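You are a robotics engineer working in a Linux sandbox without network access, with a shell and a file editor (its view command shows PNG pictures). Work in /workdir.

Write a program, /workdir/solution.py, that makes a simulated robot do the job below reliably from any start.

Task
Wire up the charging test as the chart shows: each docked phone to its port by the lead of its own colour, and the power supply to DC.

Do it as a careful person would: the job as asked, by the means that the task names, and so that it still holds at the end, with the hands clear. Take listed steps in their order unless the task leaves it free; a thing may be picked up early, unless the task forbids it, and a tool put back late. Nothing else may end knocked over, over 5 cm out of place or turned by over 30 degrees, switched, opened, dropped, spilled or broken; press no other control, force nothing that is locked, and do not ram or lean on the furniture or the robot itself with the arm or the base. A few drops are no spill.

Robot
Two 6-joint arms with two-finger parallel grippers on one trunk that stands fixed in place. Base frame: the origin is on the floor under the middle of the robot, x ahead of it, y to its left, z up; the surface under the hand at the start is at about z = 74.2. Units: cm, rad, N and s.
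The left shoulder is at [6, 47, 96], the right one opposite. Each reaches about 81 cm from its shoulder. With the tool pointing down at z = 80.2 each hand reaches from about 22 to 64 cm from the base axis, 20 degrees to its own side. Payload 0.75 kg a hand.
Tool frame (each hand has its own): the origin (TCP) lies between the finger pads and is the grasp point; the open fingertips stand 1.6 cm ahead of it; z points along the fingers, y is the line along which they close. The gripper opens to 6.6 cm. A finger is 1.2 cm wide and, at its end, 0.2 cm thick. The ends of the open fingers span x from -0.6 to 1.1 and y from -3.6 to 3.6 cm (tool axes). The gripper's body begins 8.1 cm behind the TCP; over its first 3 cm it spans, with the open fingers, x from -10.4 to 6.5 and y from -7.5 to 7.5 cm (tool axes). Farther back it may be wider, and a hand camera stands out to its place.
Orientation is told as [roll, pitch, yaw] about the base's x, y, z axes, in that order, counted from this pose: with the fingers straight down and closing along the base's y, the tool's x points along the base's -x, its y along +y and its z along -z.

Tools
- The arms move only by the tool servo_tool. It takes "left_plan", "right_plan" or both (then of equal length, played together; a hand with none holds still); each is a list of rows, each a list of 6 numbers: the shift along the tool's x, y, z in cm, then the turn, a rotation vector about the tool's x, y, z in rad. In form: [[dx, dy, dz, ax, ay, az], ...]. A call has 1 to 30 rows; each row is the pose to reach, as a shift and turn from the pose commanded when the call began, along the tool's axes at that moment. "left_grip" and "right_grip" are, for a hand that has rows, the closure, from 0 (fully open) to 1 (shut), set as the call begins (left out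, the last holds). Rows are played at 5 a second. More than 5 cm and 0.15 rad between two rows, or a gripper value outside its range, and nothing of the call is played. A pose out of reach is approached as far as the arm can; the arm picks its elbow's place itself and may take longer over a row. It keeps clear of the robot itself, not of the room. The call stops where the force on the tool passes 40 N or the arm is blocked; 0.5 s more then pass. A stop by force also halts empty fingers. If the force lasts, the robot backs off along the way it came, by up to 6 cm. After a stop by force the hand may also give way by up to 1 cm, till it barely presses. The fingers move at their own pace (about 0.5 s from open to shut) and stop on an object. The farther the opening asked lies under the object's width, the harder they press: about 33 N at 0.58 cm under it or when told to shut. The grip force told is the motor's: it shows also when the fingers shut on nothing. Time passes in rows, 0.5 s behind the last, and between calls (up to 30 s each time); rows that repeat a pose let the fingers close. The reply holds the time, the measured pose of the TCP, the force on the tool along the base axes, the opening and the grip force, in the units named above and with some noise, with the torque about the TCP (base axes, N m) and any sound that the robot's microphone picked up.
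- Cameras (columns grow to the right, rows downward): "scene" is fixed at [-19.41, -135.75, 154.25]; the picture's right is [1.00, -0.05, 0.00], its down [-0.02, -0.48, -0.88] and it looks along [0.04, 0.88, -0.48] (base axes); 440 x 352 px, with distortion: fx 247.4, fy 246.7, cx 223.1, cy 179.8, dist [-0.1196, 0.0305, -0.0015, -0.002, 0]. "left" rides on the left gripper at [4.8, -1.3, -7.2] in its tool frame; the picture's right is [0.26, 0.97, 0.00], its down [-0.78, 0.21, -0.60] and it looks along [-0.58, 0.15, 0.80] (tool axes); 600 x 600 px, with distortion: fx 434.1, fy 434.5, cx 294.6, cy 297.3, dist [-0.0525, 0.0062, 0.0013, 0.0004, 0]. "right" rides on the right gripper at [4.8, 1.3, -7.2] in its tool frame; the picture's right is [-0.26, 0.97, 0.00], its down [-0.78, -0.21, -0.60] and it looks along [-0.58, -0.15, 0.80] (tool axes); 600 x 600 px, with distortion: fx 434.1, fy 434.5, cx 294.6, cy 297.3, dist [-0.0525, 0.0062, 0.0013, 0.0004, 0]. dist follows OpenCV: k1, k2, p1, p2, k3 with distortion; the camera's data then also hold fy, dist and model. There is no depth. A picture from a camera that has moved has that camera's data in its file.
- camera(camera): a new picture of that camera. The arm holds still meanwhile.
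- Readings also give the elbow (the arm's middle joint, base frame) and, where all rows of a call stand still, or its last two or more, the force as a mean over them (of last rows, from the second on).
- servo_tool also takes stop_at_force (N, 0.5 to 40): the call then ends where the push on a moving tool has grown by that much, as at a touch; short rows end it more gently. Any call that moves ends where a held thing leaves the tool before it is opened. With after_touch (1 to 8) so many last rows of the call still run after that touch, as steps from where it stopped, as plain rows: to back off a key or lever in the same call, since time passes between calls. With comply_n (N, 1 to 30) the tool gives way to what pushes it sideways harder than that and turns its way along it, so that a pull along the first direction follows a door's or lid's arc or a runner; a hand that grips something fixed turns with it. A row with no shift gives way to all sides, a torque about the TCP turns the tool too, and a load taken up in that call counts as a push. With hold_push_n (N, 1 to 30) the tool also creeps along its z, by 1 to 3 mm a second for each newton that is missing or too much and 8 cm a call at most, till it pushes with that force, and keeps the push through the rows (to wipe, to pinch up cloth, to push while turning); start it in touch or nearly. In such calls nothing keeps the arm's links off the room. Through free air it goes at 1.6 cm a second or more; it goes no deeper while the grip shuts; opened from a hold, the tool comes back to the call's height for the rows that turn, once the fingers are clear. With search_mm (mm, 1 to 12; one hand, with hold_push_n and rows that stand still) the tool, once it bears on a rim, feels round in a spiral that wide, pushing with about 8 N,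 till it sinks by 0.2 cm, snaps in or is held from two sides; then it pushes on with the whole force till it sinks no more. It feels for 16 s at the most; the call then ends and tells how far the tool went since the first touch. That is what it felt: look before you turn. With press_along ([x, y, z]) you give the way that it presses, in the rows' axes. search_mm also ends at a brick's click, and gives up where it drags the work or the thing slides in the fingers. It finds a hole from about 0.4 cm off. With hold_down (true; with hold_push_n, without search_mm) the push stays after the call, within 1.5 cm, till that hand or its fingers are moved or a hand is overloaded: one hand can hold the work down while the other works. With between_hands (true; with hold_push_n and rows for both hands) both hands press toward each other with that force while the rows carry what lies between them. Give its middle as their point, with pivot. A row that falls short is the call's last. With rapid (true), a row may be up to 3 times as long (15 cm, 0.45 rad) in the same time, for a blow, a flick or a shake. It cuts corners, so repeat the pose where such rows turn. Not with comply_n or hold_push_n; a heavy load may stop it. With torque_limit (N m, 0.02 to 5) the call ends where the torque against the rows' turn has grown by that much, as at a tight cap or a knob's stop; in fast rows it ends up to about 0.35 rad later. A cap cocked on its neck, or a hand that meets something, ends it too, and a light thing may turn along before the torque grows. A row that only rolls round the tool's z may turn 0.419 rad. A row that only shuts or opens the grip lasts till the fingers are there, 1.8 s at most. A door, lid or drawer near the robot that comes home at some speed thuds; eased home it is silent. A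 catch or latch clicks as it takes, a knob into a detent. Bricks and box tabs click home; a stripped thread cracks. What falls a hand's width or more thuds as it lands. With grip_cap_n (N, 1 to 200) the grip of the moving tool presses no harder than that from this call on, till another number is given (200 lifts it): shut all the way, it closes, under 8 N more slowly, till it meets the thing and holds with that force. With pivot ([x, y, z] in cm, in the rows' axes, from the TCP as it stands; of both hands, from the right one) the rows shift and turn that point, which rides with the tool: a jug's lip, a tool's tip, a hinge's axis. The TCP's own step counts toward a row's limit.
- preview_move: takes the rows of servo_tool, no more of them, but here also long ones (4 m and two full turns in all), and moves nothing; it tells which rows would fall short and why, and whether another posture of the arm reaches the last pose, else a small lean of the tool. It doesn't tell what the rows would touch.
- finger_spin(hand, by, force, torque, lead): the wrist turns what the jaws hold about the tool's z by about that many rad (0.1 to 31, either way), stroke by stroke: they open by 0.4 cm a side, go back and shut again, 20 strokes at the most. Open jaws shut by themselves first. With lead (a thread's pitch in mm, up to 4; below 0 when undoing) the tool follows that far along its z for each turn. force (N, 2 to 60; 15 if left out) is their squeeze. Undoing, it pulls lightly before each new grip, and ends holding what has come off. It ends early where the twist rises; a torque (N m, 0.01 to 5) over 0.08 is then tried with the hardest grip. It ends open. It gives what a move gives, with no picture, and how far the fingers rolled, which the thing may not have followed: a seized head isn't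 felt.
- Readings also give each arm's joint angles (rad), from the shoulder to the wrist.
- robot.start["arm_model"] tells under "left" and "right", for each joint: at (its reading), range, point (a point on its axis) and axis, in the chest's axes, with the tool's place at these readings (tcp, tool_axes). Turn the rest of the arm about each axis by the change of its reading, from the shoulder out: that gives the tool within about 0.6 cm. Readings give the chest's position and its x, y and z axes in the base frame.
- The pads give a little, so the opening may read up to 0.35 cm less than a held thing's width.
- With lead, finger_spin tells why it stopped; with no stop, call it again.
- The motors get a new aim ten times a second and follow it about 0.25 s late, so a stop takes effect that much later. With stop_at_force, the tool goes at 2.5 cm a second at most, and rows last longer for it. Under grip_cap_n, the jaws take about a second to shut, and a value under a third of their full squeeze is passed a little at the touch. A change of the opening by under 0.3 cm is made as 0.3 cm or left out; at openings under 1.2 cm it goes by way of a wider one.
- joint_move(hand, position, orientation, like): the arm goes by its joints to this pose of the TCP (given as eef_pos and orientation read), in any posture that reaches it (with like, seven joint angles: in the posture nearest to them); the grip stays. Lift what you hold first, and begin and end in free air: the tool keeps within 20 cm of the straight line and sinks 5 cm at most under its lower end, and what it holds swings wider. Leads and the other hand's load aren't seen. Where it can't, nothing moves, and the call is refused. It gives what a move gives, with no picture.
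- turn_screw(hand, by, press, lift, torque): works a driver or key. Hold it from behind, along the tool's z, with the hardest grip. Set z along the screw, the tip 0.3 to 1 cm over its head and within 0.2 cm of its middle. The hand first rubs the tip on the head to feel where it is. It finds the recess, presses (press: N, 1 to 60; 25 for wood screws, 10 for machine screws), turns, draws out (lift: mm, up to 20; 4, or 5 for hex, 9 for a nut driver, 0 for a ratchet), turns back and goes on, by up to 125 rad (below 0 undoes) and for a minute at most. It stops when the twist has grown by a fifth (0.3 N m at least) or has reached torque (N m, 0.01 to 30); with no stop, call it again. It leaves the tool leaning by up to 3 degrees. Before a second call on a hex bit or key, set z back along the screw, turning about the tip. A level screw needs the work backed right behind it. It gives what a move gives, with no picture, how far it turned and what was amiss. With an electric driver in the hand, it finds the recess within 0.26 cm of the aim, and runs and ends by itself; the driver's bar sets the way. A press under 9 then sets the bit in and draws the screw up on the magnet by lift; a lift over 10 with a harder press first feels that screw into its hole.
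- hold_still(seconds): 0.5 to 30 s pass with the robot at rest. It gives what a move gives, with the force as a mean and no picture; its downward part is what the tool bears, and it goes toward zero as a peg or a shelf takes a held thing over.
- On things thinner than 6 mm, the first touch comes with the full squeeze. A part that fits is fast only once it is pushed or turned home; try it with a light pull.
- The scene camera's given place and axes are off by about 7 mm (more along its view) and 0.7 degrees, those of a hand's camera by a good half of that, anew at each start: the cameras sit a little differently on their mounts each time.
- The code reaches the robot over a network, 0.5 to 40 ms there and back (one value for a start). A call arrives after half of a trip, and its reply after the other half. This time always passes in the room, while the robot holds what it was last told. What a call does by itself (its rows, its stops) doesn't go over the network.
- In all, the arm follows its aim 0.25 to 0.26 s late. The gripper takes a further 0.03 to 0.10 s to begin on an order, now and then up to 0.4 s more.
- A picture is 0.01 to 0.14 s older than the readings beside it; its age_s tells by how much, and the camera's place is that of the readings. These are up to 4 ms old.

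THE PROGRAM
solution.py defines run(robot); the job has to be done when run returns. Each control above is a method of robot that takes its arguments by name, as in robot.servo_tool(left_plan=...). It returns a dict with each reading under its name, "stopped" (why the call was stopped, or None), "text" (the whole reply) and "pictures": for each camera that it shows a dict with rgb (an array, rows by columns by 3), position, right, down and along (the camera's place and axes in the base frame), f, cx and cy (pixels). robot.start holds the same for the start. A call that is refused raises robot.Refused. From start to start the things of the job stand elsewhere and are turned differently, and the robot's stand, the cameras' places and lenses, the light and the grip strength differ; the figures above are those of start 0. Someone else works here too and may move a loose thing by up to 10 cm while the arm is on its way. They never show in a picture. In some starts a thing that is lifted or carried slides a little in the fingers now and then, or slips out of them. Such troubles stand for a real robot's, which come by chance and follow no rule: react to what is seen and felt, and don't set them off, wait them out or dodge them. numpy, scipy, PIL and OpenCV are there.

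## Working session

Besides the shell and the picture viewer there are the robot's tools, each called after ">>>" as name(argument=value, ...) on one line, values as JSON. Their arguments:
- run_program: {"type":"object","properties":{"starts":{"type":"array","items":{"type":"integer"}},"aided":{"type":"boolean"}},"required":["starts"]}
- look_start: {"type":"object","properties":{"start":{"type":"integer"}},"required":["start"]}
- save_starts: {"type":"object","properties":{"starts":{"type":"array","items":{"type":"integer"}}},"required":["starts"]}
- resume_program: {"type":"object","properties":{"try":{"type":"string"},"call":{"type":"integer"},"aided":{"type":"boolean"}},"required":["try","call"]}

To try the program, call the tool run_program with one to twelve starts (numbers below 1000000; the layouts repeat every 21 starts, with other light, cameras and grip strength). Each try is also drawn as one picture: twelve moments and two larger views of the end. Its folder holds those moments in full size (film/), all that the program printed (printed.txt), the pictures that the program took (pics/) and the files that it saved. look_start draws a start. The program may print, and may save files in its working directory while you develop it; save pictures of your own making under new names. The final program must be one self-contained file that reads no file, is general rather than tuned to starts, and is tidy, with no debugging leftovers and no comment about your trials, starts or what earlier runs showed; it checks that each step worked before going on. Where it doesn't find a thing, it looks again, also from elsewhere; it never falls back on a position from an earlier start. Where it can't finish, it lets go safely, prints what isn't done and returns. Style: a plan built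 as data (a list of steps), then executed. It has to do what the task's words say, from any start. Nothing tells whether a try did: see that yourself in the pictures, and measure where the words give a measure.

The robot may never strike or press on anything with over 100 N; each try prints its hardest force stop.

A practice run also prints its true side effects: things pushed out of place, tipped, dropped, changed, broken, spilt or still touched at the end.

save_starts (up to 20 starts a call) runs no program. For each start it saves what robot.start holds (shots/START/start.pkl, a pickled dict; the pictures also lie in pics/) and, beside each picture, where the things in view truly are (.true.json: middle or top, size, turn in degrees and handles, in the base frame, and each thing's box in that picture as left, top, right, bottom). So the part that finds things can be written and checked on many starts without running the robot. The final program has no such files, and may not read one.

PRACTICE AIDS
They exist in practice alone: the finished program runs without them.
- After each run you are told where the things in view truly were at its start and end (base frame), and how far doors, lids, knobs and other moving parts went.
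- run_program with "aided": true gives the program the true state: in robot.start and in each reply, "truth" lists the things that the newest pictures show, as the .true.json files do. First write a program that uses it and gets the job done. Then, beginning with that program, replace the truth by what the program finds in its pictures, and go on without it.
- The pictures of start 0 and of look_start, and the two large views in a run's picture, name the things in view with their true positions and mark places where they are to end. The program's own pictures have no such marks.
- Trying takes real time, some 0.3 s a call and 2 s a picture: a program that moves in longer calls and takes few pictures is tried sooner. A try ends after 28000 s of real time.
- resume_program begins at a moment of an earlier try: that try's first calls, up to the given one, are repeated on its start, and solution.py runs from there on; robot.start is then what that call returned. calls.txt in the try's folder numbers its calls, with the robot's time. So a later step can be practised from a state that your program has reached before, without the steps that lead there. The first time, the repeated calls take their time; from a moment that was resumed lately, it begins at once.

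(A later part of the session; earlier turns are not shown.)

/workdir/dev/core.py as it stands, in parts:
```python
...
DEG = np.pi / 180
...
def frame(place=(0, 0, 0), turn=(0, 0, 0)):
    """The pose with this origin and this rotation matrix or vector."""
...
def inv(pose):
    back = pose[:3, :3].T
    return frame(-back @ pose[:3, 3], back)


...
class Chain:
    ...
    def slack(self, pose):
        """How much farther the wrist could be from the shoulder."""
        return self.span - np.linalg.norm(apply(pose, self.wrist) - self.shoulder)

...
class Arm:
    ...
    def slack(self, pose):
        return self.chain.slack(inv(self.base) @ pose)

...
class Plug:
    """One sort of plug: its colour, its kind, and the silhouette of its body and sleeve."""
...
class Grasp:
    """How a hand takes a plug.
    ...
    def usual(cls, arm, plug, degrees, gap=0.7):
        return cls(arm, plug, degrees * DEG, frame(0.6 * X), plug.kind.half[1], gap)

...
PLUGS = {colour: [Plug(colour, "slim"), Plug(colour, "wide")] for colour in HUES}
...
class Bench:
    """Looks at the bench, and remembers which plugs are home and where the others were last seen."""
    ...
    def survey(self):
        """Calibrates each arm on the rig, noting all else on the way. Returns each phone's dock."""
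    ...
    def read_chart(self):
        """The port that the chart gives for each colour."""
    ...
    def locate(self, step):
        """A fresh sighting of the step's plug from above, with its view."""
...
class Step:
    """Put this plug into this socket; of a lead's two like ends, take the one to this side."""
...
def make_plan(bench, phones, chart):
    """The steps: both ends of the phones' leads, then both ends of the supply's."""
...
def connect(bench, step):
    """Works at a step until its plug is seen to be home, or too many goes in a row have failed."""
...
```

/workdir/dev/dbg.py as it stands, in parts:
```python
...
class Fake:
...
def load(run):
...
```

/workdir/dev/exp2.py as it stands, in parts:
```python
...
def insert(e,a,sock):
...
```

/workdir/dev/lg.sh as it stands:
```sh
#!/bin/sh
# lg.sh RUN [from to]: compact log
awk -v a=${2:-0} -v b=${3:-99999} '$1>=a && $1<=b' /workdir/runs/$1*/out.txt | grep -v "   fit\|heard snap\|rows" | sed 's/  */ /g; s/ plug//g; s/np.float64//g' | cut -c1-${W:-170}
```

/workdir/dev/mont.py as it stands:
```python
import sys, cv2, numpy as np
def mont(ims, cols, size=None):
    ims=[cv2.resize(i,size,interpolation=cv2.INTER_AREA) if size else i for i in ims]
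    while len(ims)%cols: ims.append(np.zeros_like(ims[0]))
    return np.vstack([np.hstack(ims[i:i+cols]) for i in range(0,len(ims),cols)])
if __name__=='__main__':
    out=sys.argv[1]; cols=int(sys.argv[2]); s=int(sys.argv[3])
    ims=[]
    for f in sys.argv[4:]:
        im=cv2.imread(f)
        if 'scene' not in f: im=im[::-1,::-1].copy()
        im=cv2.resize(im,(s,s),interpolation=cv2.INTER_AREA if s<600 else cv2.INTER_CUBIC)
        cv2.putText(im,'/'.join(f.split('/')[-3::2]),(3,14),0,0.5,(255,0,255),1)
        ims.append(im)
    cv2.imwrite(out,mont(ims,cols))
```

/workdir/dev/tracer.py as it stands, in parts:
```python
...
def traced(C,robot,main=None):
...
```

View /workdir/dev/z.png

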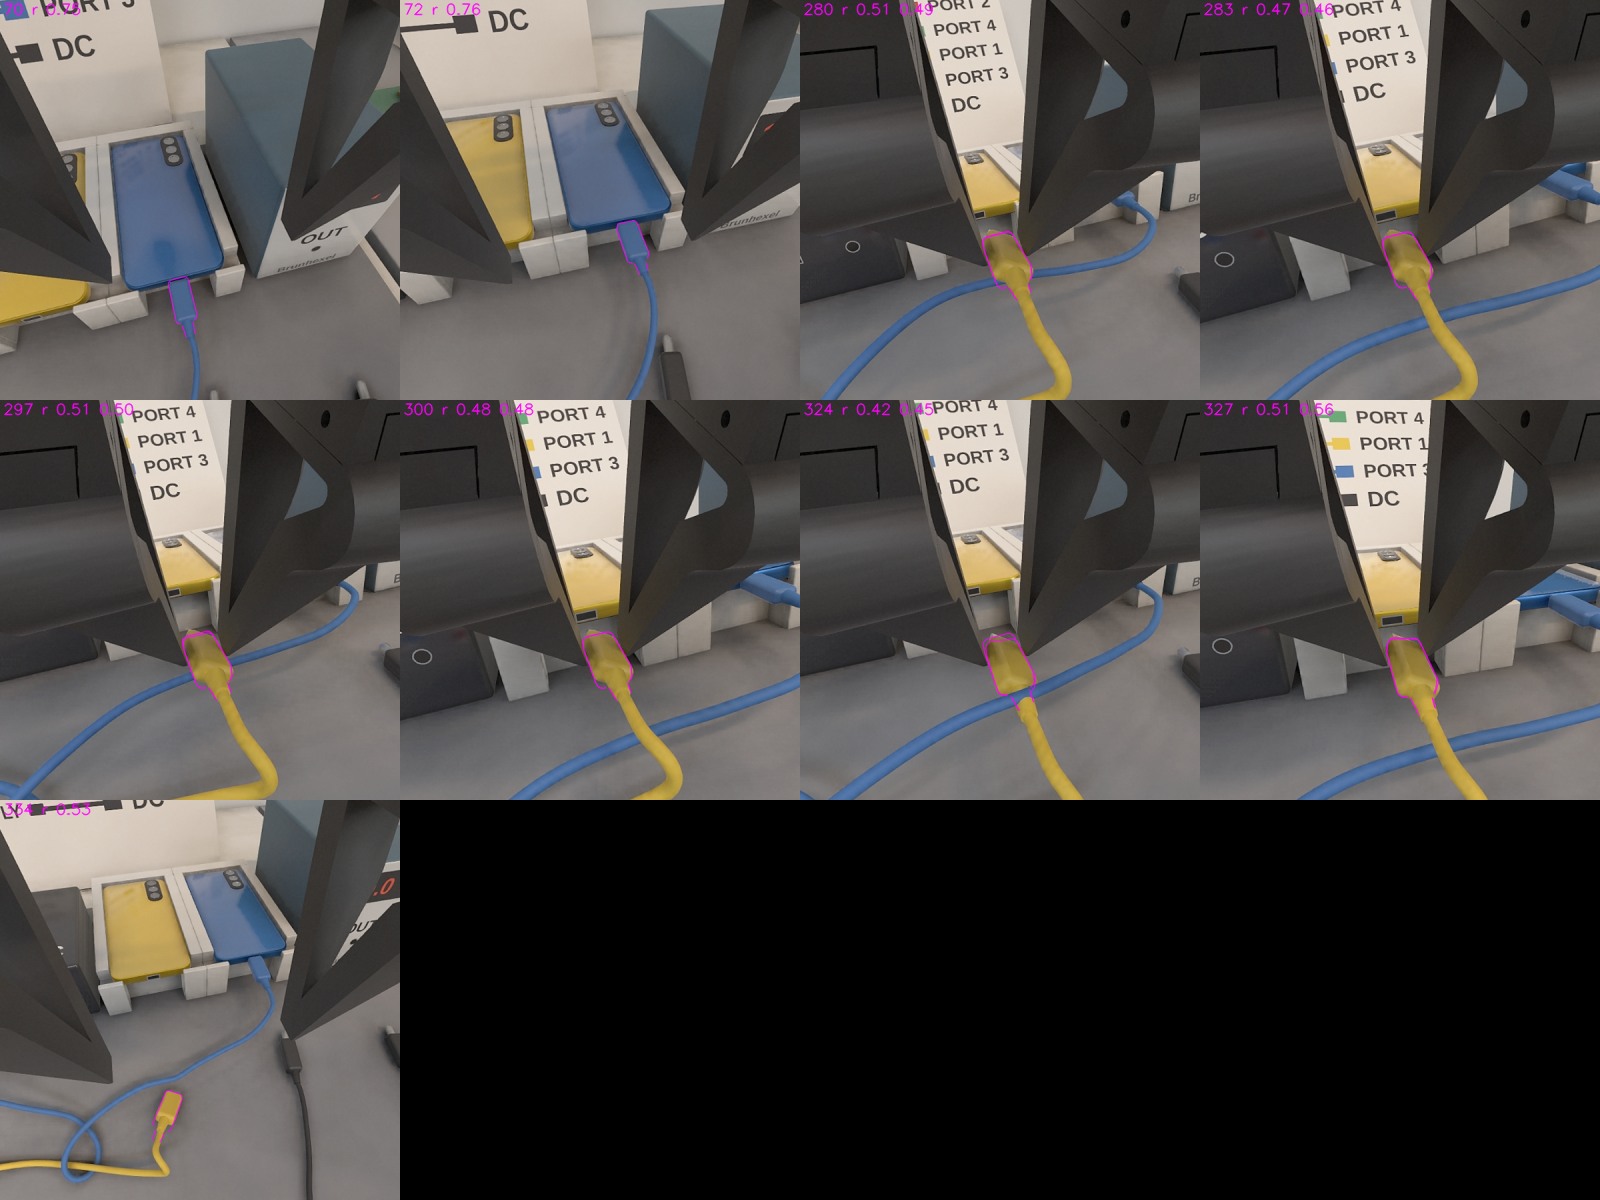

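```bash
cd /workdir/dev; awk '$1>=334 && $1<=385 || $1>=425 && $1<=449 || $1>=536 && $1<=593' ../runs/021_start2/out.txt | sed 's/  */ /g; s/ plug//g' | cut -c1-200; CROP=150,200,500,550 python3 show.py 021_start2 5 320 336-375 427-440 538-590
```

```text
 334 seen yellow slim -10.1 -13.6 -33 (0.53)
 334 pick right tilt 30 spot [0.9 0. ] gap 0.7 drag 0.0 [-10.07 -13.57 0.41 -1.22 0.49 -32.66]
 336 fit yellow slim wide 0.17 moved [ 0.05 -0.46 0.01 1.36 0.4 0.83] 
 336 fit yellow slim wide 0.43 moved [-2.19 0.07 1.47 9.79 40.13 -4.18] 
 338 fit yellow slim wide 0.21 moved [-0.1 -0.53 0.05 0.44 -0.95 0.58] 
 338 fit yellow slim wide 0.03 moved [-0.99 0.52 1.39 29.12 17.18 9.56] 
 342 gripped 1.2 [ 0.04 0.03 0.08 -0.74 0.87 0.11]
 343 fit yellow slim 0.21 moved [ 0.01 -0.15 0.34 -0.32 -4.24 -0.93] 
 343 fit yellow slim wide 0.58 moved [-0.37 -0.11 -0.09 -1.35 29.55 -3.21] 
 345 fit yellow slim 0.59 moved [ 0.26 -0.06 0.06 0.21 -1.11 -1.42] 
 345 fit yellow slim wide 0.61 moved [ 0.39 -0.08 0.09 0.55 -1.62 -1.53] 
 348 fit yellow slim 0.57 moved [-0.02 -0.03 0.17 -0.41 -3.16 -0.58] norig
 348 fit yellow slim wide 0.47 moved [-0.65 -0.01 0.08 -0.29 -0.46 -0.19] norig
 357 approach True [ 0.07 0. -0.07] slack 9.9
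 368 push False 4:0.26,-0.27,-0.06 8:0.29,-0.25,-0.09 12:0.29,-0.23,-0.09 15:0.30,-0.21,-0.07 17:0.32,-0.20,-0.07 19:0.32,-0.19,-0.08 21:0.32,-0.18,-0.09 23:0.32,-0.17,-0.09 25:0.33,-0.16,-0.09 27+1:0
 371 fit yellow slim 0.54 moved [ 0.07 -0.03 -0.02 0.47 -0.09 -0.38] 
 371 fit yellow slim wide 0.56 moved [ 0.2 -0.06 -0.02 0.58 -0.43 -0.79] 
 374 fit yellow slim 0.54 moved [-0.09 -0.01 0.17 -0.28 -3.04 -0.34] 
 374 fit yellow slim wide 0.53 moved [-0.1 -0.02 0.17 -0.28 -3.02 -0.5 ] 
 383 approach True [-0.04 0.04 -0.05] slack 9.9
 385 push False 4:0.39,-0.53,0.01 4:0.38,-0.53,-0.12
 425 seen yellow slim -9.4 -14.1 -17 (0.51)
 425 pick right tilt 30 spot [-0.2 -0. ] gap 0.7 drag 0.0 [ -9.38 -14.14 0.51 -2.82 0.34 -16.5 ]
 427 fit yellow slim wide 0.23 moved [ 0.5 -0.07 0.03 3.55 0.86 5.61] 
 427 fit yellow slim wide 0.75 moved [-0.76 -0.04 0.63 14.34 29.63 3.87] 
 429 fit yellow slim wide 0.73 moved [ 0.1 -0.02 -0.02 -0.83 -0.63 0.36] 
 433 gripped 1.22 [ 0.1 -0.13 0.25 10.35 29.46 -0.53]
 434 fit yellow slim 0.57 moved [ 0.23 0.03 -0. 2. 0.22 -0.42] 
 434 fit yellow slim wide 0.61 moved [ 0.5 -0.02 -0.02 2.81 0.4 -0.49] 
 436 fit yellow slim 0.62 moved [ 0.08 -0.02 0. 0.25 0.18 -0.03] 
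 439 fit yellow slim 0.6 moved [ 0.1 0.01 -0.02 -0.15 0.4 0.33] 
 439 fit yellow slim wide 0.6 moved [ 0.14 0.01 -0.04 -0.19 0.77 0.28] 
 447 approach True [ 0.03 0.03 -0. ] slack 10.4
 449 push False 4:0.37,-0.46,-0.03 4:0.32,-0.38,-0.20
 536 seen yellow slim -9.0 -14.4 -18 (0.50)
 536 pick right tilt 30 spot [-0.2 -0. ] gap 0.7 drag 0.0 [ -9.03 -14.41 0.46 -2.57 0.7 -17.61]
 538 fit yellow slim wide 0.26 moved [ 0.41 -0.05 0.04 2.36 0.67 7.65] 
 538 fit yellow slim wide 0.75 moved [-0.68 -0.06 0.46 5.87 29.68 3.61] 
 540 fit yellow slim wide 0.72 moved [ 0.09 -0.01 -0.02 -0.26 -0.65 0.4 ] 
 544 gripped 1.2 [ 0.18 0.03 0.34 3.4 29.67 -0.03]
 545 fit yellow slim 0.57 moved [ 0.18 0.03 -0. 1.36 -4.64 -0.59] 
 545 fit yellow slim wide 0.61 moved [ 0.44 0. -0.29 1.53 0.85 -0.18] 
 547 fit yellow slim 0.6 moved [ 0.13 0.01 0.05 -0.31 -0.84 0.32] 
 547 fit yellow slim wide 0.61 moved [ 0.18 0. -0.06 -0.37 1.27 0.15] 
 550 fit yellow slim 0.58 moved [ 0.05 0. 0.03 0.14 -0.59 0.43] 
 550 fit yellow slim wide 0.57 moved [ 0.07 0. 0.04 0.15 -0.61 0.51] 
 559 approach True [ 0.06 -0.03 0. ] slack 10.6
 570 push False 4:0.34,-0.24,-0.11 8:0.37,-0.23,-0.15 12:0.37,-0.21,-0.16 15:0.39,-0.21,-0.17 17:0.40,-0.20,-0.19 19:0.41,-0.17,-0.18 21:0.42,-0.15,-0.20 23:0.41,-0.14,-0.20 25:0.42,-0.11,-0.20 27+1:0
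 573 fit yellow slim 0.43 moved [-0.17 0.03 -0.03 -0.85 0.42 0.53] 
 573 fit yellow slim wide 0.55 moved [-0.87 -0.11 -0.05 0.38 0.15 -4.39] 
 576 fit yellow slim 0.58 moved [ 0.4 0.15 0. -1.83 0.7 3.14] 
 576 fit yellow slim wide 0.61 moved [ 0.52 0.06 -0. -1.86 0.85 1.47] 
 583 approach True [0.02 0.03 0.02] slack 11.2
 588 heard snap
 589 push True 4:0.14,0.03,-0.04 8:0.24,0.01,-0.02 12:0.38,0.03,-0.05 15:0.54,0.05,0.04 15:0.70,0.03,0.15 15:0.63,-0.09,-0.04
 593 seat yellow slim [-0.04 -0.05 0.02] 0.75
 593 == STEP green slim into the green phone
[336, 338, 343, 345, 348, 371, 374, 427, 429, 434, 436, 439, 538, 540, 545, 547, 550, 573, 576]
```

View /workdir/dev/z.png

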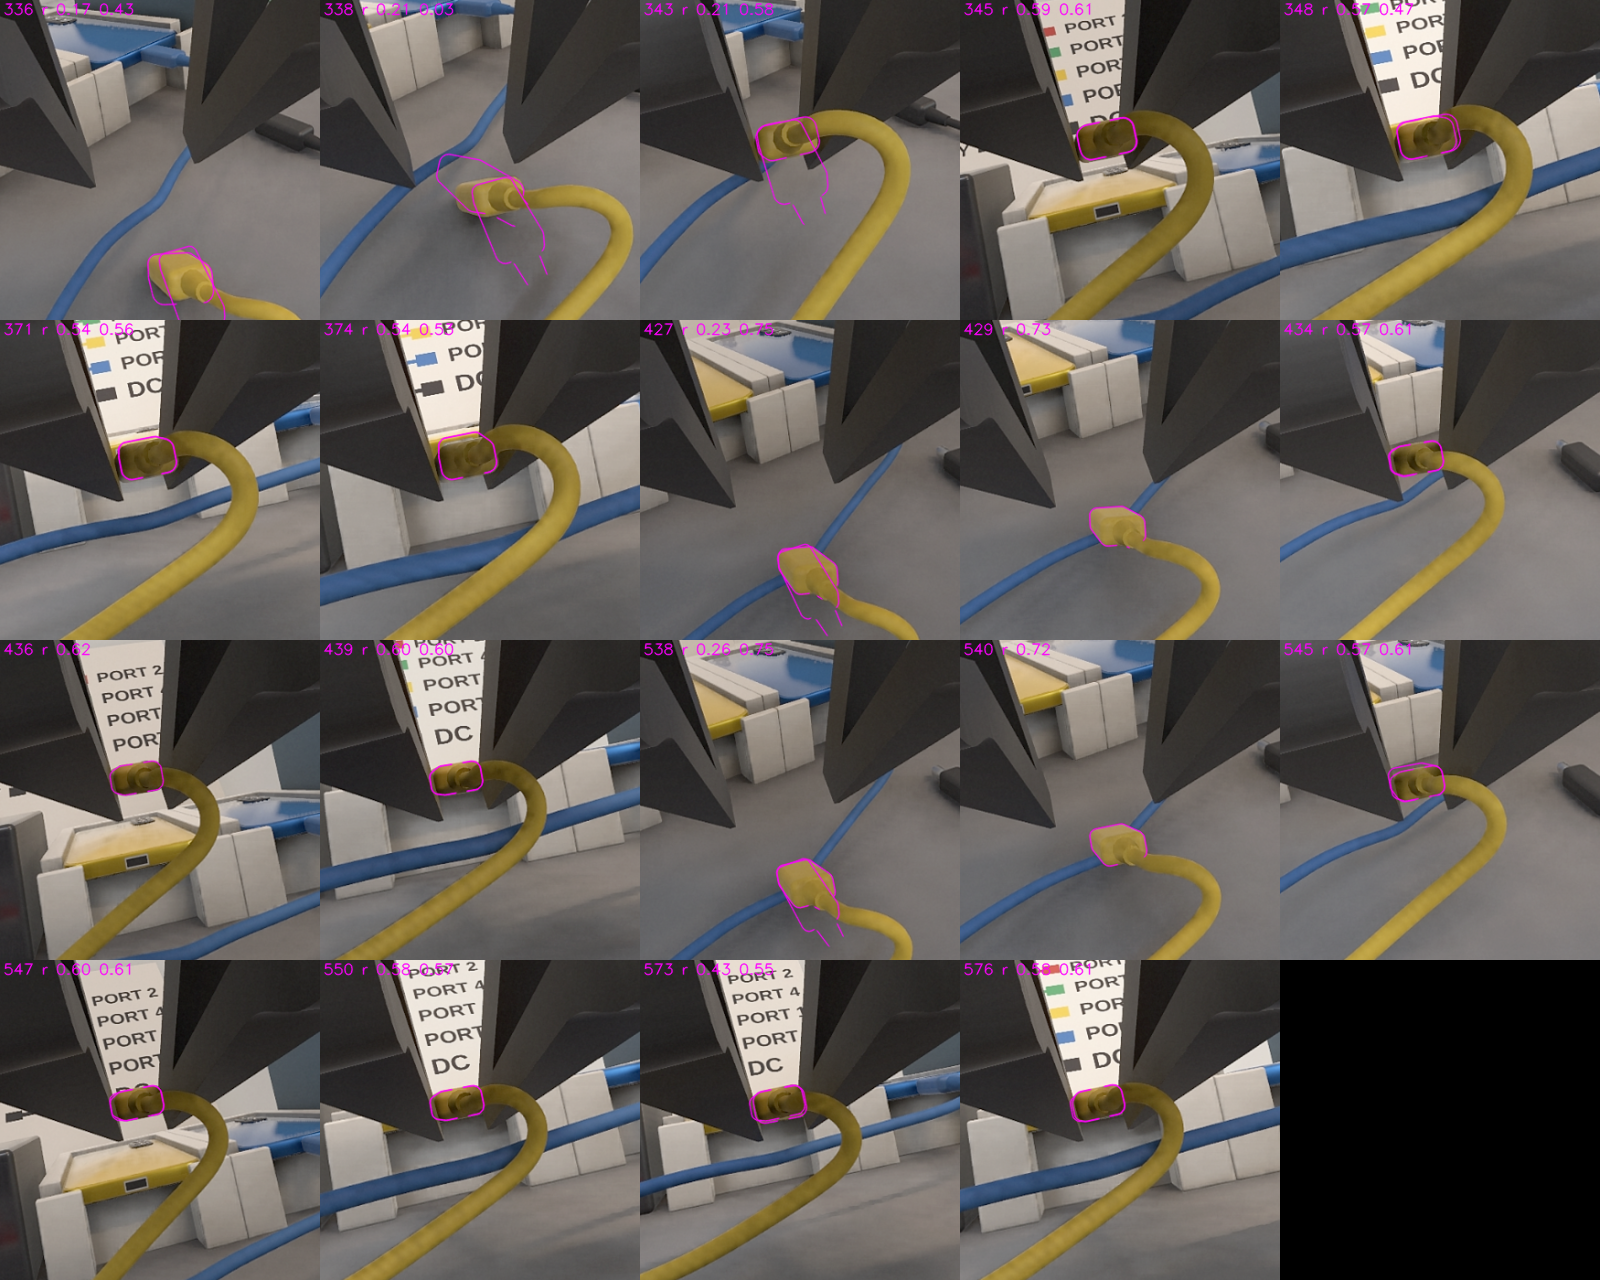

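```bash
cd /workdir/dev; cat > t13.py <<'E'
from dbg import *
L=pickle.load(open('layouts.pkl','rb'))
for s,(state,P) in L.items():
    st=pickle.load(open(f'/workdir/shots/{s}/start.pkl','rb')); b=Bench(Fake(st)); b.calibration.state[:4]=state
    for a in b.arms: a.base=inv(b.calibration.rig)
    if s==0: print(b.arms[0].chain.span,b.arms[0].chain.limits.T,b.arms[0].chain.wrist,b.arms[0].chain.shoulder)
    plug=Plug('yellow','slim')
    def lim(a,x,z,t,h):
        g=Grasp.usual(a,plug,t); ys=[y for y in np.arange(-45,45,.5) if a.slack(frame((x,y,z),h*DEG*Z)@g.tool)>1]
        return (min(ys) if a.side>0 else max(ys)) if ys else np.nan
    l,r=b.arms
    print('%2d'%s,state[:2].round(),'sock L %.0f R %.0f'%(lim(l,-1.3,3.4,33,0),lim(r,-1.3,3.4,33,0)),
      '| R x-14 t30:',*['%.0f'%lim(r,-14,.4,30,h) for h in (0,-45,-90)],'t10:',*['%.0f'%lim(r,-14,.4,10,h) for h in (0,-45,-90)],'t0 %.0f'%lim(r,-14,.4,0,0),'L t0 %.0f'%lim(l,-14,.4,0,0),
      '|',*['%s%s(%.0f,%.0f)'%(c[0],k[0],*T[:2,3]) for c,k,T in P if c in('yellow','blue')])
E
python3 t13.py
```

```text
60.58826116391134 [[-3.05 -1.82  0.03 -3.05 -1.83 -3.05]
 [ 3.05  1.22  3.11  3.05  2.2   3.05]] [ -0.01  -0.01 -19.97] [ 6.   46.99 95.99]
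 0 [53. -6.] sock L 4 R 6 | R x-14 t30: 10 2 -4 t10: 8 6 4 t0 6 L t0 3 | ys(-11,11) yw(-13,1) bs(-14,-3) bw(-12,-12)
 1 [53.  4.] sock L -8 R -4 | R x-14 t30: 0 -8 -14 t10: -2 -4 -6 t0 -4 L t0 -8 | ys(-8,18) yw(-6,9) bs(-5,-9) bw(-9,-18)
 2 [55.  9.] sock L -7 R -8 | R x-14 t30: 1 -8 -18 t10: -4 -7 -10 t0 -8 L t0 -8 | ys(-12,19) yw(-9,10) bs(-10,-2) bw(-11,-11)
 3 [ 54. -13.] sock L 12 R 12 | R x-14 t30: 17 8 2 t10: 14 12 9 t0 12 L t0 12 | ys(-14,8) yw(-19,1) bs(-15,-8) bw(-13,-17)
 4 [50.  4.] sock L -12 R -4 | R x-14 t30: -1 -9 -14 t10: -2 -5 -6 t0 -4 L t0 -13 | ys(-13,19) yw(-9,11) bs(-6,-9) bw(-8,-18)
 5 [ 51. -10.] sock L 6 R 8 | R x-14 t30: 12 4 -1 t10: 10 8 6 t0 9 L t0 4 | ys(-7,19) yw(-6,10) bs(-5,-11) bw(-5,-20)
 6 [ 54. -11.] sock L 10 R 10 | R x-14 t30: 16 7 0 t10: 12 10 8 t0 10 L t0 10 | ys(-8,16) yw(-6,7) bs(-14,-3) bw(-16,-12)
 7 [48. 11.] sock L -14 R -6 | R x-14 t30: -0 -9 -16 t10: -4 -6 -8 t0 -6 L t0 -15 | ys(-8,22) yw(-5,13) bs(-4,2) bw(-6,-7)
 8 [50. -7.] sock L 4 R 10 | R x-14 t30: 14 6 0 t10: 12 9 7 t0 10 L t0 3 | ys(-12,8) yw(-16,-0) bs(-10,-9) bw(-8,-18)
 9 [50.  6.] sock L -10 R -3 | R x-14 t30: 2 -6 -12 t10: -0 -3 -6 t0 -2 L t0 -10 | ys(-14,7) yw(-12,-1) bs(-6,-11) bw(-7,-20)
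10 [51. -4.] sock L 0 R 4 | R x-14 t30: 8 0 -5 t10: 6 4 2 t0 5 L t0 -1 | ys(-14,16) yw(-10,8) bs(-11,-9) bw(-15,-18)
11 [51.  7.] sock L -10 R -4 | R x-14 t30: 1 -8 -14 t10: -2 -4 -6 t0 -4 L t0 -11 | ys(-8,20) yw(-11,11) bs(-10,-8) bw(-13,-16)
12 [ 56. -15.] sock L 17 R 10 | R x-14 t30: 16 7 0 t10: 12 10 8 t0 10 L t0 16 | ys(-10,19) yw(-14,11) bs(-8,-9) bw(-7,-18)
13 [52. -6.] sock L 2 R 6 | R x-14 t30: 10 2 -4 t10: 8 5 4 t0 6 L t0 2 | ys(-17,8) yw(-20,-1) bs(-5,-11) bw(-10,-19)
14 [51. 15.] sock L -16 R -12 | R x-14 t30: -4 -14 -21 t10: -8 -12 -14 t0 -12 L t0 -16 | ys(-4,20) yw(-6,11) bw(-8,-11)
15 [53.  4.] sock L -2 R -0 | R x-14 t30: 9 -0 -10 t10: 4 0 -2 t0 0 L t0 -3 | ys(-6,21) yw(-4,12) bs(-9,-11) bw(-8,-20)
16 [50.  2.] sock L -4 R 2 | R x-14 t30: 9 0 -7 t10: 5 2 0 t0 3 L t0 -5 | ys(-4,22) yw(-6,14) bs(-5,-10) bw(-5,-19)
17 [51. -3.] sock L 1 R 7 | R x-14 t30: 14 5 -2 t10: 10 8 5 t0 8 L t0 0 | ys(-5,9) yw(-6,-0) bs(-15,-2) bw(-16,-11)
18 [54.  9.] sock L -8 R -7 | R x-14 t30: 2 -8 -16 t10: -3 -6 -8 t0 -6 L t0 -8 | ys(-9,17) yw(-8,8) bs(-12,-3) bw(-13,-12)
19 [ 57. -14.] sock L 16 R 10 | R x-14 t30: 16 7 0 t10: 12 10 7 t0 10 L t0 15 | ys(-15,10) yw(-17,1) bs(-18,-3) bw(-14,-12)
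20 [52. -0.] sock L -2 R 1 | R x-14 t30: 6 -2 -8 t10: 4 1 -1 t0 2 L t0 -3 | ys(-8,23) yw(-6,14) bs(-8,-12) bw(-7,-21)
```

```bash
cd /workdir; cat > solution.py <<'E'
import sys; sys.path.insert(0,'/workdir/dev')
import core as C, tracer
def run(robot):
    C.PLUGGING_TILTS=(8,)
    def main(r):
        b=C.Bench(r); ph=b.survey(); plan=C.make_plan(b,ph,b.read_chart())
        plan=[s for s in plan if s.plug.name=='slim']
        for s in plan: C.connect(b,s)
        for c in C.HUES:
            for a in b.arms[:]:
                pass
        for s in [C.Step(1,C.PLUGS[c][1],'x',C.frame()) for c in ('yellow','blue')]:
            k,v=b.locate(s)
    tracer.traced(C,robot,main)
E
```

```text
(no output)
```

>>> run_program(starts=[1,2,6])

```text
start 1: the program ran to its end; ended at 230 s after 200 calls; force stops 0; side effects: none; picture: runs/022_start1/film.png
truly, at the start (base frame, cm): red lead middle [34.9, 4.8, 74.6]; red slim plug middle [46.0, 9.0, 74.6], turned -92.0 degrees; red wide plug middle [45.9, 0.0, 74.7], turned -92.0 degrees; green lead middle [29.1, 25.4, 74.0]; green slim plug middle [40.5, 28.7, 74.6], turned -96.0 degrees; green wide plug middle [39.6, 19.7, 74.7], turned -96.0 degrees; yellow lead middle [37.1, 17.2, 74.4]; yellow slim plug middle [47.7, 22.6, 74.6], turned -85.0 degrees; yellow wide plug middle [48.5, 13.7, 74.6], turned -85.0 degrees; blue lead middle [35.1, -2.5, 74.4]; blue slim plug middle [46.6, -5.1, 74.6], turned -125.0 degrees; blue wide plug middle [41.5, -12.6, 74.6], turned -125.0 degrees; black lead middle [26.8, -19.1, 74.4]; black round plug middle [38.7, -20.8, 74.7], turned -120.0 degrees; black round plug middle [34.2, -28.6, 74.7], turned -120.0 degrees; docked phone middle [58.8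, -11.5, 77.6], turned -97.0 degrees
truly, at the end (base frame, cm): red lead middle [42.0, 17.8, 75.3]; red wide plug middle [45.0, 1.4, 74.7], turned -135.0 degrees; green lead middle [40.4, 14.3, 75.4]; green slim plug middle [54.5, 18.3, 77.6], turned -98.0 degrees; green wide plug middle [41.7, 18.6, 74.6], turned -19.0 degrees; yellow lead middle [42.4, 2.4, 75.5]; yellow slim plug middle [50.8, -10.4, 77.6], turned -99.0 degrees; yellow wide plug middle [47.4, 12.9, 74.6], turned -45.0 degrees; blue lead middle [37.5, -11.1, 75.2]; blue slim plug middle [49.6, -19.4, 77.6], turned -97.0 degrees; blue wide plug middle [41.5, -12.7, 74.6], turned -101.0 degrees; black lead middle [26.8, -19.1, 74.4]; black round plug middle [38.7, -20.8, 74.7], turned -120.0 degrees; docked phone middle [58.8, -11.5, 77.6], turned -97.0 degrees; docked phone middle [57.6, -20.4, 77.6], turned -97.0 degrees; short parts rest middle [50.1, 54.2, 74.8], turned -97.0 degrees

start 2: the program ran to its end; ended at 182 s after 156 calls; force stops 0; side effects: none; picture: runs/022_start2/film.png
truly, at the start (base frame, cm): red lead middle [37.0, 9.4, 74.5]; red slim plug middle [48.8, 10.7, 74.6], turned -106.0 degrees; red wide plug middle [46.5, 2.1, 74.6], turned -106.0 degrees; green lead middle [26.2, 27.8, 74.1]; green slim plug middle [31.5, 38.5, 74.6], turned -49.0 degrees; green wide plug middle [37.5, 31.8, 74.6], turned -49.0 degrees; yellow lead middle [32.7, 17.5, 74.5]; yellow slim plug middle [40.5, 26.7, 74.6], turned -63.0 degrees; yellow wide plug middle [44.5, 18.6, 74.7], turned -61.0 degrees; blue lead middle [34.2, 1.3, 74.5]; blue slim plug middle [45.2, 6.0, 74.6], turned -89.0 degrees; blue wide plug middle [45.4, -3.0, 74.6], turned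 -90.0 degrees; black lead middle [39.2, -19.3, 74.4]; black round plug middle [50.6, -15.4, 74.7], turned -93.0 degrees; docked phone middle [64.0, -3.9, 77.6], turned -82.0 degrees; docked phone middle [65.4, -12.8, 77.6], turned -82.0 degrees
truly, at the end (base frame, cm): red lead middle [40.3, 19.1, 75.2]; red slim plug middle [50.4, 32.5, 77.6], turned -81.0 degrees; red wide plug middle [46.5, 2.3, 74.6], turned -143.0 degrees; green lead middle [36.0, 26.0, 75.2]; green slim plug middle [51.7, 23.7, 77.6], turned -83.0 degrees; green wide plug middle [37.6, 31.7, 74.6], turned -38.0 degrees; yellow lead middle [34.1, 21.6, 74.5]; yellow slim plug middle [40.5, 26.7, 74.6], turned -66.0 degrees; yellow wide plug middle [43.7, 20.9, 74.6], turned -143.0 degrees; blue lead middle [43.1, -10.5, 75.2]; blue slim plug middle [57.4, -13.9, 77.6], turned -81.0 degrees; blue wide plug middle [45.3, -3.5, 74.6], turned -35.0 degrees; black lead middle [39.2, -19.3, 74.4]; black round plug middle [50.6, -15.4, 74.7], turned -93.0 degrees; black round plug middle [50.1, -24.4, 74.7], turned -93.0 degrees; docked phone middle [64.0, -3.9, 77.6], turned -82.0 degrees
109 yellow slim plug into the yellow phone: neither hand reaches the socket
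111 yellow slim plug into the yellow phone: neither hand reaches the socket
113 yellow slim plug into the yellow phone: neither hand reaches the socket
115 yellow slim plug into the yellow phone: neither hand reaches the socket

start 6: the program ran to its end; ended at 235 s after 175 calls; force stops 5, the hardest at 51 N; side effects: none; picture: runs/022_start6/film.png
truly, at the start (base frame, cm): red lead middle [38.5, -18.8, 74.4]; red slim plug middle [50.0, -15.6, 74.6], turned -95.0 degrees; red wide plug middle [49.0, -24.5, 74.6], turned -97.0 degrees; green lead middle [29.5, 17.1, 73.8]; green slim plug middle [41.2, 15.7, 74.6], turned -119.0 degrees; green wide plug middle [37.0, 7.8, 74.6], turned -119.0 degrees; yellow lead middle [37.6, 0.3, 74.4]; yellow slim plug middle [48.1, 5.8, 74.6], turned -84.0 degrees; yellow wide plug middle [49.1, -3.1, 74.6], turned -84.0 degrees; blue lead middle [28.7, -14.1, 74.1]; blue slim plug middle [40.6, -12.5, 74.6], turned -105.0 degrees; blue wide plug middle [38.1, -21.4, 74.7], turned -105.0 degrees; black lead middle [29.9, -43.4, 74.4]; black round plug middle [39.2, -35.8, 74.7], turned -73.0 degrees; black round plug middle [41.9, -44.3, 74.7], turned -73.0 degrees; docked phone middle [59.8, -35.1, 77.6], turned -95.0 degrees
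truly, at the end (base frame, cm): red lead middle [43.3, -29.5, 75.5]; red slim plug middle [52.0, -24.4, 74.6], turned 164.0 degrees; red wide plug middle [48.9, -27.2, 74.6], turned 72.0 degrees; green lead middle [29.5, 17.1, 73.8]; green slim plug middle [41.2, 15.7, 74.6], turned -119.0 degrees; green wide plug middle [37.0, 7.8, 74.6], turned -119.0 degrees; yellow lead middle [41.0, -15.6, 76.4]; yellow slim plug middle [52.6, -25.4, 77.6], turned -94.0 degrees; blue lead middle [38.7, -32.2, 75.2]; blue slim plug middle [51.8, -34.5, 77.6], turned -93.0 degrees; blue wide plug middle [38.2, -22.6, 74.7], turned -4.0 degrees; black lead middle [29.9, -43.4, 74.4]; black round plug middle [39.2, -35.8, 74.7], turned -73.0 degrees; black round plug middle [41.9, -44.3, 74.7], turned -73.0 degrees; docked phone middle [60.7, -26.1, 77.6], turned -95.0 degrees; speaker cover middle [44.5, 35.2, 75.6], turned -95.0 degrees
71 red slim plug into the red phone: the fingers did not close squarely on it
84 red slim plug into the red phone: the fingers did not close squarely on it
97 red slim plug into the red phone: the fingers did not close squarely on it
110 red slim plug into the red phone: the fingers did not close squarely on it
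164 green slim plug into the green phone: neither hand reaches the socket
166 green slim plug into the green phone: neither hand reaches the socket
168 green slim plug into the green phone: neither hand reaches the socket
170 green slim plug into the green phone: neither hand reaches the socket
```

```bash
cd /workdir; for s in 1 2 6; do W=200 sh dev/lg.sh 022_start$s 19 | grep -v "gripped\|== STEP" | cut -c1-160 | head -48; echo; done
```

```text
 21 seen red slim -8.5 4.1 6 (0.98) red wide -7.6 -4.8 6 (0.86)
 21 pick left tilt 8 spot [0.6 0. ] gap 0.7 drag 0.0 [-8.47 4.13 0.4 1.37 0.61 5.6 ]
 45 approach True [ 0.02 -0.1 -0.06] slack 10.6
 49 push True 4:0.07,-0.09,-0.04 8:0.25,0.00,-0.01 12:0.65,0.03,0.08 12:0.64,-0.02,0.07
 53 seat red slim [ 0.03 -0.07 0. ] 0.76
 56 seen blue slim -6.0 -9.6 -27 (1.01) blue wide -10.2 -17.6 -28 (0.96)
 56 pick right tilt 8 spot [0.6 0. ] gap 0.7 drag 0.0 [ -6.02 -9.61 0.38 -0.5 0.86 -27.21]
 80 approach True [-0. 0.12 -0.06] slack 11.5
 85 push True 4:0.10,0.11,-0.04 8:0.21,0.04,-0.08 12:0.37,-0.01,-0.02 15:0.69,-0.02,0.01 15:0.66,-0.01,0.00
 89 seat blue slim [ 0.04 -0.01 0. ] 0.76
 92 seen yellow slim -8.6 17.8 13 (0.95) yellow wide -6.8 9.0 12 (0.71)
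 94 pick left tilt 8 spot [0.6 0. ] gap 0.7 drag 0.0 [-8.6 17.81 0.44 2.07 0.04 12.52]
 102 lower [-11.83 -8.34 1.76] [ 0. -8. -63.52] 1.19
 109 seen yellow slim -11.9 -7.6 -69 (0.94)
 109 pick right tilt 8 spot [0.6 0. ] gap 0.7 drag 0.0 [-11.91 -7.63 0.45 -0.46 -0.01 -68.71]
 134 approach False [-0.04 0.16 -0.02] slack 5.0
 150 approach True [-0.03 0.09 -0.06] slack 5.1
 155 push True 4:0.01,0.12,-0.05 8:0.03,0.11,-0.06 12:0.07,0.06,-0.09 15:0.55,-0.08,-0.08 15:0.61,-0.08,-0.03
 159 seat yellow slim [ 0.01 -0. 0.01] 0.76
 162 seen green slim -16.4 22.3 52 (0.98) green wide -13.9 12.5 78 (0.68)
 162 pick left tilt 8 spot [0.6 0. ] gap 0.7 drag 0.0 [-16.42 22.32 0.39 0.19 0.26 52.04]
 186 approach True [ 0.07 -0.09 -0.05] slack 7.3
 191 push True 4:0.09,-0.10,-0.06 8:0.19,0.00,-0.05 12:0.31,0.02,-0.02 15:0.64,0.05,-0.01 15:0.64,0.03,-0.03
 195 seat green slim [0.07 0.01 0. ] 0.75
 197 seen yellow wide -7.6 7.8 52 (0.95)
 200 seen blue wide -10.3 -17.9 -4 (0.81)

 21 seen blue slim -10.4 -2.0 -7 (0.99) blue wide -11.7 -10.9 -8 (0.99)
 23 pick left tilt 8 spot [0.6 0. ] gap 0.7 drag 0.0 [-10.38 -1.98 0.41 -1.59 0.48 -7.04]
 31 lower [-16.71 -7.24 1.76] [ 0. -8. -39.68] 1.2
 38 seen blue slim -16.9 -7.1 -40 (1.00) blue wide -11.7 -10.9 -8 (1.00)
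 38 pick right tilt 8 spot [0.6 0. ] gap 0.7 drag 0.0 [-16.93 -7.05 0.4 -0.52 0.47 -40.11]
 61 approach True [ 0.04 0.04 -0.08] slack 2.0
 66 push True 4:0.15,0.06,-0.06 8:0.26,0.05,-0.08 12:0.41,0.05,-0.05 15:0.72,0.04,0.03 15:0.69,0.01,-0.06
 70 seat blue slim [0.05 0. 0. ] 0.76
 73 seen red slim -6.1 2.3 -24 (0.95) red wide -9.8 -5.9 -25 (0.48)
 73 pick left tilt 8 spot [0.6 0. ] gap 0.7 drag 0.0 [ -6.06 2.3 0.4 -0.79 0.13 -24.04]
 98 approach True [ 0.06 -0.1 -0.02] slack 17.1
 103 push True 4:0.10,-0.09,-0.02 8:0.10,-0.09,-0.03 12:0.22,-0.07,-0.01 15:0.55,-0.01,0.05 15:0.54,0.02,0.06
 107 seat red slim [-0.03 0.02 0. ] 0.76
 109 seen yellow slim -12.0 19.1 14 (0.70) yellow wide -9.6 13.4 -62 (0.39)
 109 !! yellow slim into the yellow phone: neither hand reaches the socket
 111 seen yellow slim -12.0 19.1 15 (0.71) yellow wide -9.6 13.3 -62 (0.38)
 111 !! yellow slim into the yellow phone: neither hand reaches the socket
 113 seen yellow slim -12.0 19.1 15 (0.71) yellow wide -9.6 13.3 -62 (0.38)
 113 !! yellow slim into the yellow phone: neither hand reaches the socket
 115 seen yellow slim -12.0 19.1 15 (0.71) yellow wide -9.6 13.3 -62 (0.38)
 115 !! yellow slim into the yellow phone: neither hand reaches the socket
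 117 seen green slim -19.1 32.0 33 (0.97)
 117 pick left tilt 8 spot [0.6 0. ] gap 0.7 drag 0.0 [-19.11 31.97 0.4 0.83 0.24 32.78]
 142 approach True [-0.04 -0.11 -0.02] slack 12.2
 147 push True 4:-0.01,-0.12,-0.03 8:-0.00,-0.11,-0.03 12:0.08,-0.05,-0.06 15:0.52,0.02,0.01 15:0.52,0.07,-0.02
 151 seat green slim [-0.02 0.07 0. ] 0.75
 153 seen yellow wide -9.6 13.4 -61 (0.95) yellow slim -12.0 19.1 14 (0.54)
 156 seen blue wide -11.7 -11.7 47 (1.01)

 21 PLAN {'red': 23.5, 'yellow': -14.5, 'green': 14.5, 'blue': -23.5} {'yellow': '1', 'green': '4', 'blue': '3', 'red': '2'} ['blue slim', 'yellow wide', 'red s
 24 seen blue wide -16.2 -11.8 -10 (0.97) blue slim -14.5 -2.7 -10 (0.84)
 24 pick right tilt 8 spot [0.6 0. ] gap 0.7 drag 0.0 [-14.47 -2.68 0.47 -2.94 0.78 -10.16]
 47 approach True [-0.03 0.02 -0.07] slack 16.6
 54 push True 4:0.11,-0.05,-0.05 8:0.18,-0.05,-0.05 12:0.28,-0.05,-0.08 15:0.46,-0.11,-0.10 15:0.48,-0.09,-0.14 17:0.79,-0.06,-0.11 17:0.78,-0.05,-0.14
 58 seat blue slim [ 0.04 -0.08 0. ] 0.76
 60 seen red wide -4.9 -16.5 -13 (0.99) red slim -1.8 -13.9 79 (0.92)
 62 pick right tilt 12 spot [0.6 0. ] gap 0.35 drag 0.0 [ -1.76 -13.94 0.4 -0.77 -0.39 79.26]
 67 STOP stopped in row 2 (right hand): the force on the tool passed its limit at 40 N (the readings are from
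 71 !! red slim into the red phone: the fingers did not close squarely on it
 73 seen red wide -4.9 -16.5 -13 (0.99) red slim -1.8 -13.9 79 (0.97)
 75 pick right tilt 8 spot [0.2 0. ] gap 0.35 drag 0.0 [ -1.76 -13.89 0.44 0.43 0. 79.25]
 80 STOP stopped in row 2 (right hand): the force on the tool passed its limit at 51 N (the readings are from
 84 !! red slim into the red phone: the fingers did not close squarely on it
 86 seen red wide -4.9 -16.5 -13 (0.99) red slim -1.8 -13.9 79 (0.97)
 88 pick right tilt 12 spot [0.9 0. ] gap 0.35 drag 0.0 [ -1.76 -13.88 0.45 0.49 -0.28 79.23]
 93 STOP stopped in row 3 (right hand): the force on the tool passed its limit at 47 N (the readings are from
 96 STOP stopped in row 2 (right hand): the force on the tool passed its limit at 40 N (the readings are from
 97 !! red slim into the red phone: the fingers did not close squarely on it
 99 seen red wide -4.9 -16.5 -13 (0.99) red slim -1.8 -13.9 79 (0.97)
 101 pick right tilt 8 spot [-0.2 -0. ] gap 0.35 drag 0.0 [ -1.76 -13.88 0.44 0.77 -0.29 79.22]
 106 STOP stopped in row 2 (right hand): the force on the tool passed its limit at 51 N (the readings are from
 110 !! red slim into the red phone: the fingers did not close squarely on it
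 113 seen yellow wide -7.0 7.4 11 (0.93) yellow slim -8.6 16.2 11 (0.93)
 115 pick left tilt 8 spot [0.6 0. ] gap 0.7 drag 0.0 [-8.61 16.18 0.47 2.83 -0.48 10.62]
 123 lower [-14.67 8.82 1.76] [ 0. -8. -27.87] 1.19
 130 seen yellow slim -14.4 8.9 -31 (0.98) yellow wide -6.9 7.3 11 (0.80)
 130 pick right tilt 8 spot [0.6 0. ] gap 0.7 drag 0.0 [-14.39 8.86 0.42 -1.07 0.14 -30.82]
 152 approach True [ 0.04 -0. -0.06] slack 12.6
 157 push True 4:0.09,-0.02,-0.05 8:0.15,-0.02,-0.05 12:0.29,-0.04,-0.02 15:0.57,-0.06,0.05 15:0.66,-0.03,0.04
 161 seat yellow slim [-0.04 -0.05 0. ] 0.74
 164 seen green slim -16.3 25.6 -24 (0.93) green wide -19.9 17.4 -25 (0.38)
 164 !! green slim into the green phone: neither hand reaches the socket
 166 seen green slim -16.3 25.6 -24 (0.93) green wide -19.9 17.4 -25 (0.38)
 166 !! green slim into the green phone: neither hand reaches the socket
 168 seen green slim -16.3 25.6 -24 (0.93) green wide -20.0 17.4 -25 (0.39)
 168 !! green slim into the green phone: neither hand reaches the socket
 170 seen green slim -16.3 25.6 -24 (0.93) green wide -20.0 17.4 -25 (0.38)
 170 !! green slim into the green phone: neither hand reaches the socket
 173 seen yellow wide -6.0 4.6 27 (0.96)
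 175 seen blue wide -15.5 -13.5 91 (0.95)
```

```bash
cd /workdir/dev; RAW=1 python3 show.py 022_start6 4 400 14-34 58-66
```

```text
[14, 16, 18, 21, 24, 26, 28, 33, 58, 60, 62, 64, 66]
```

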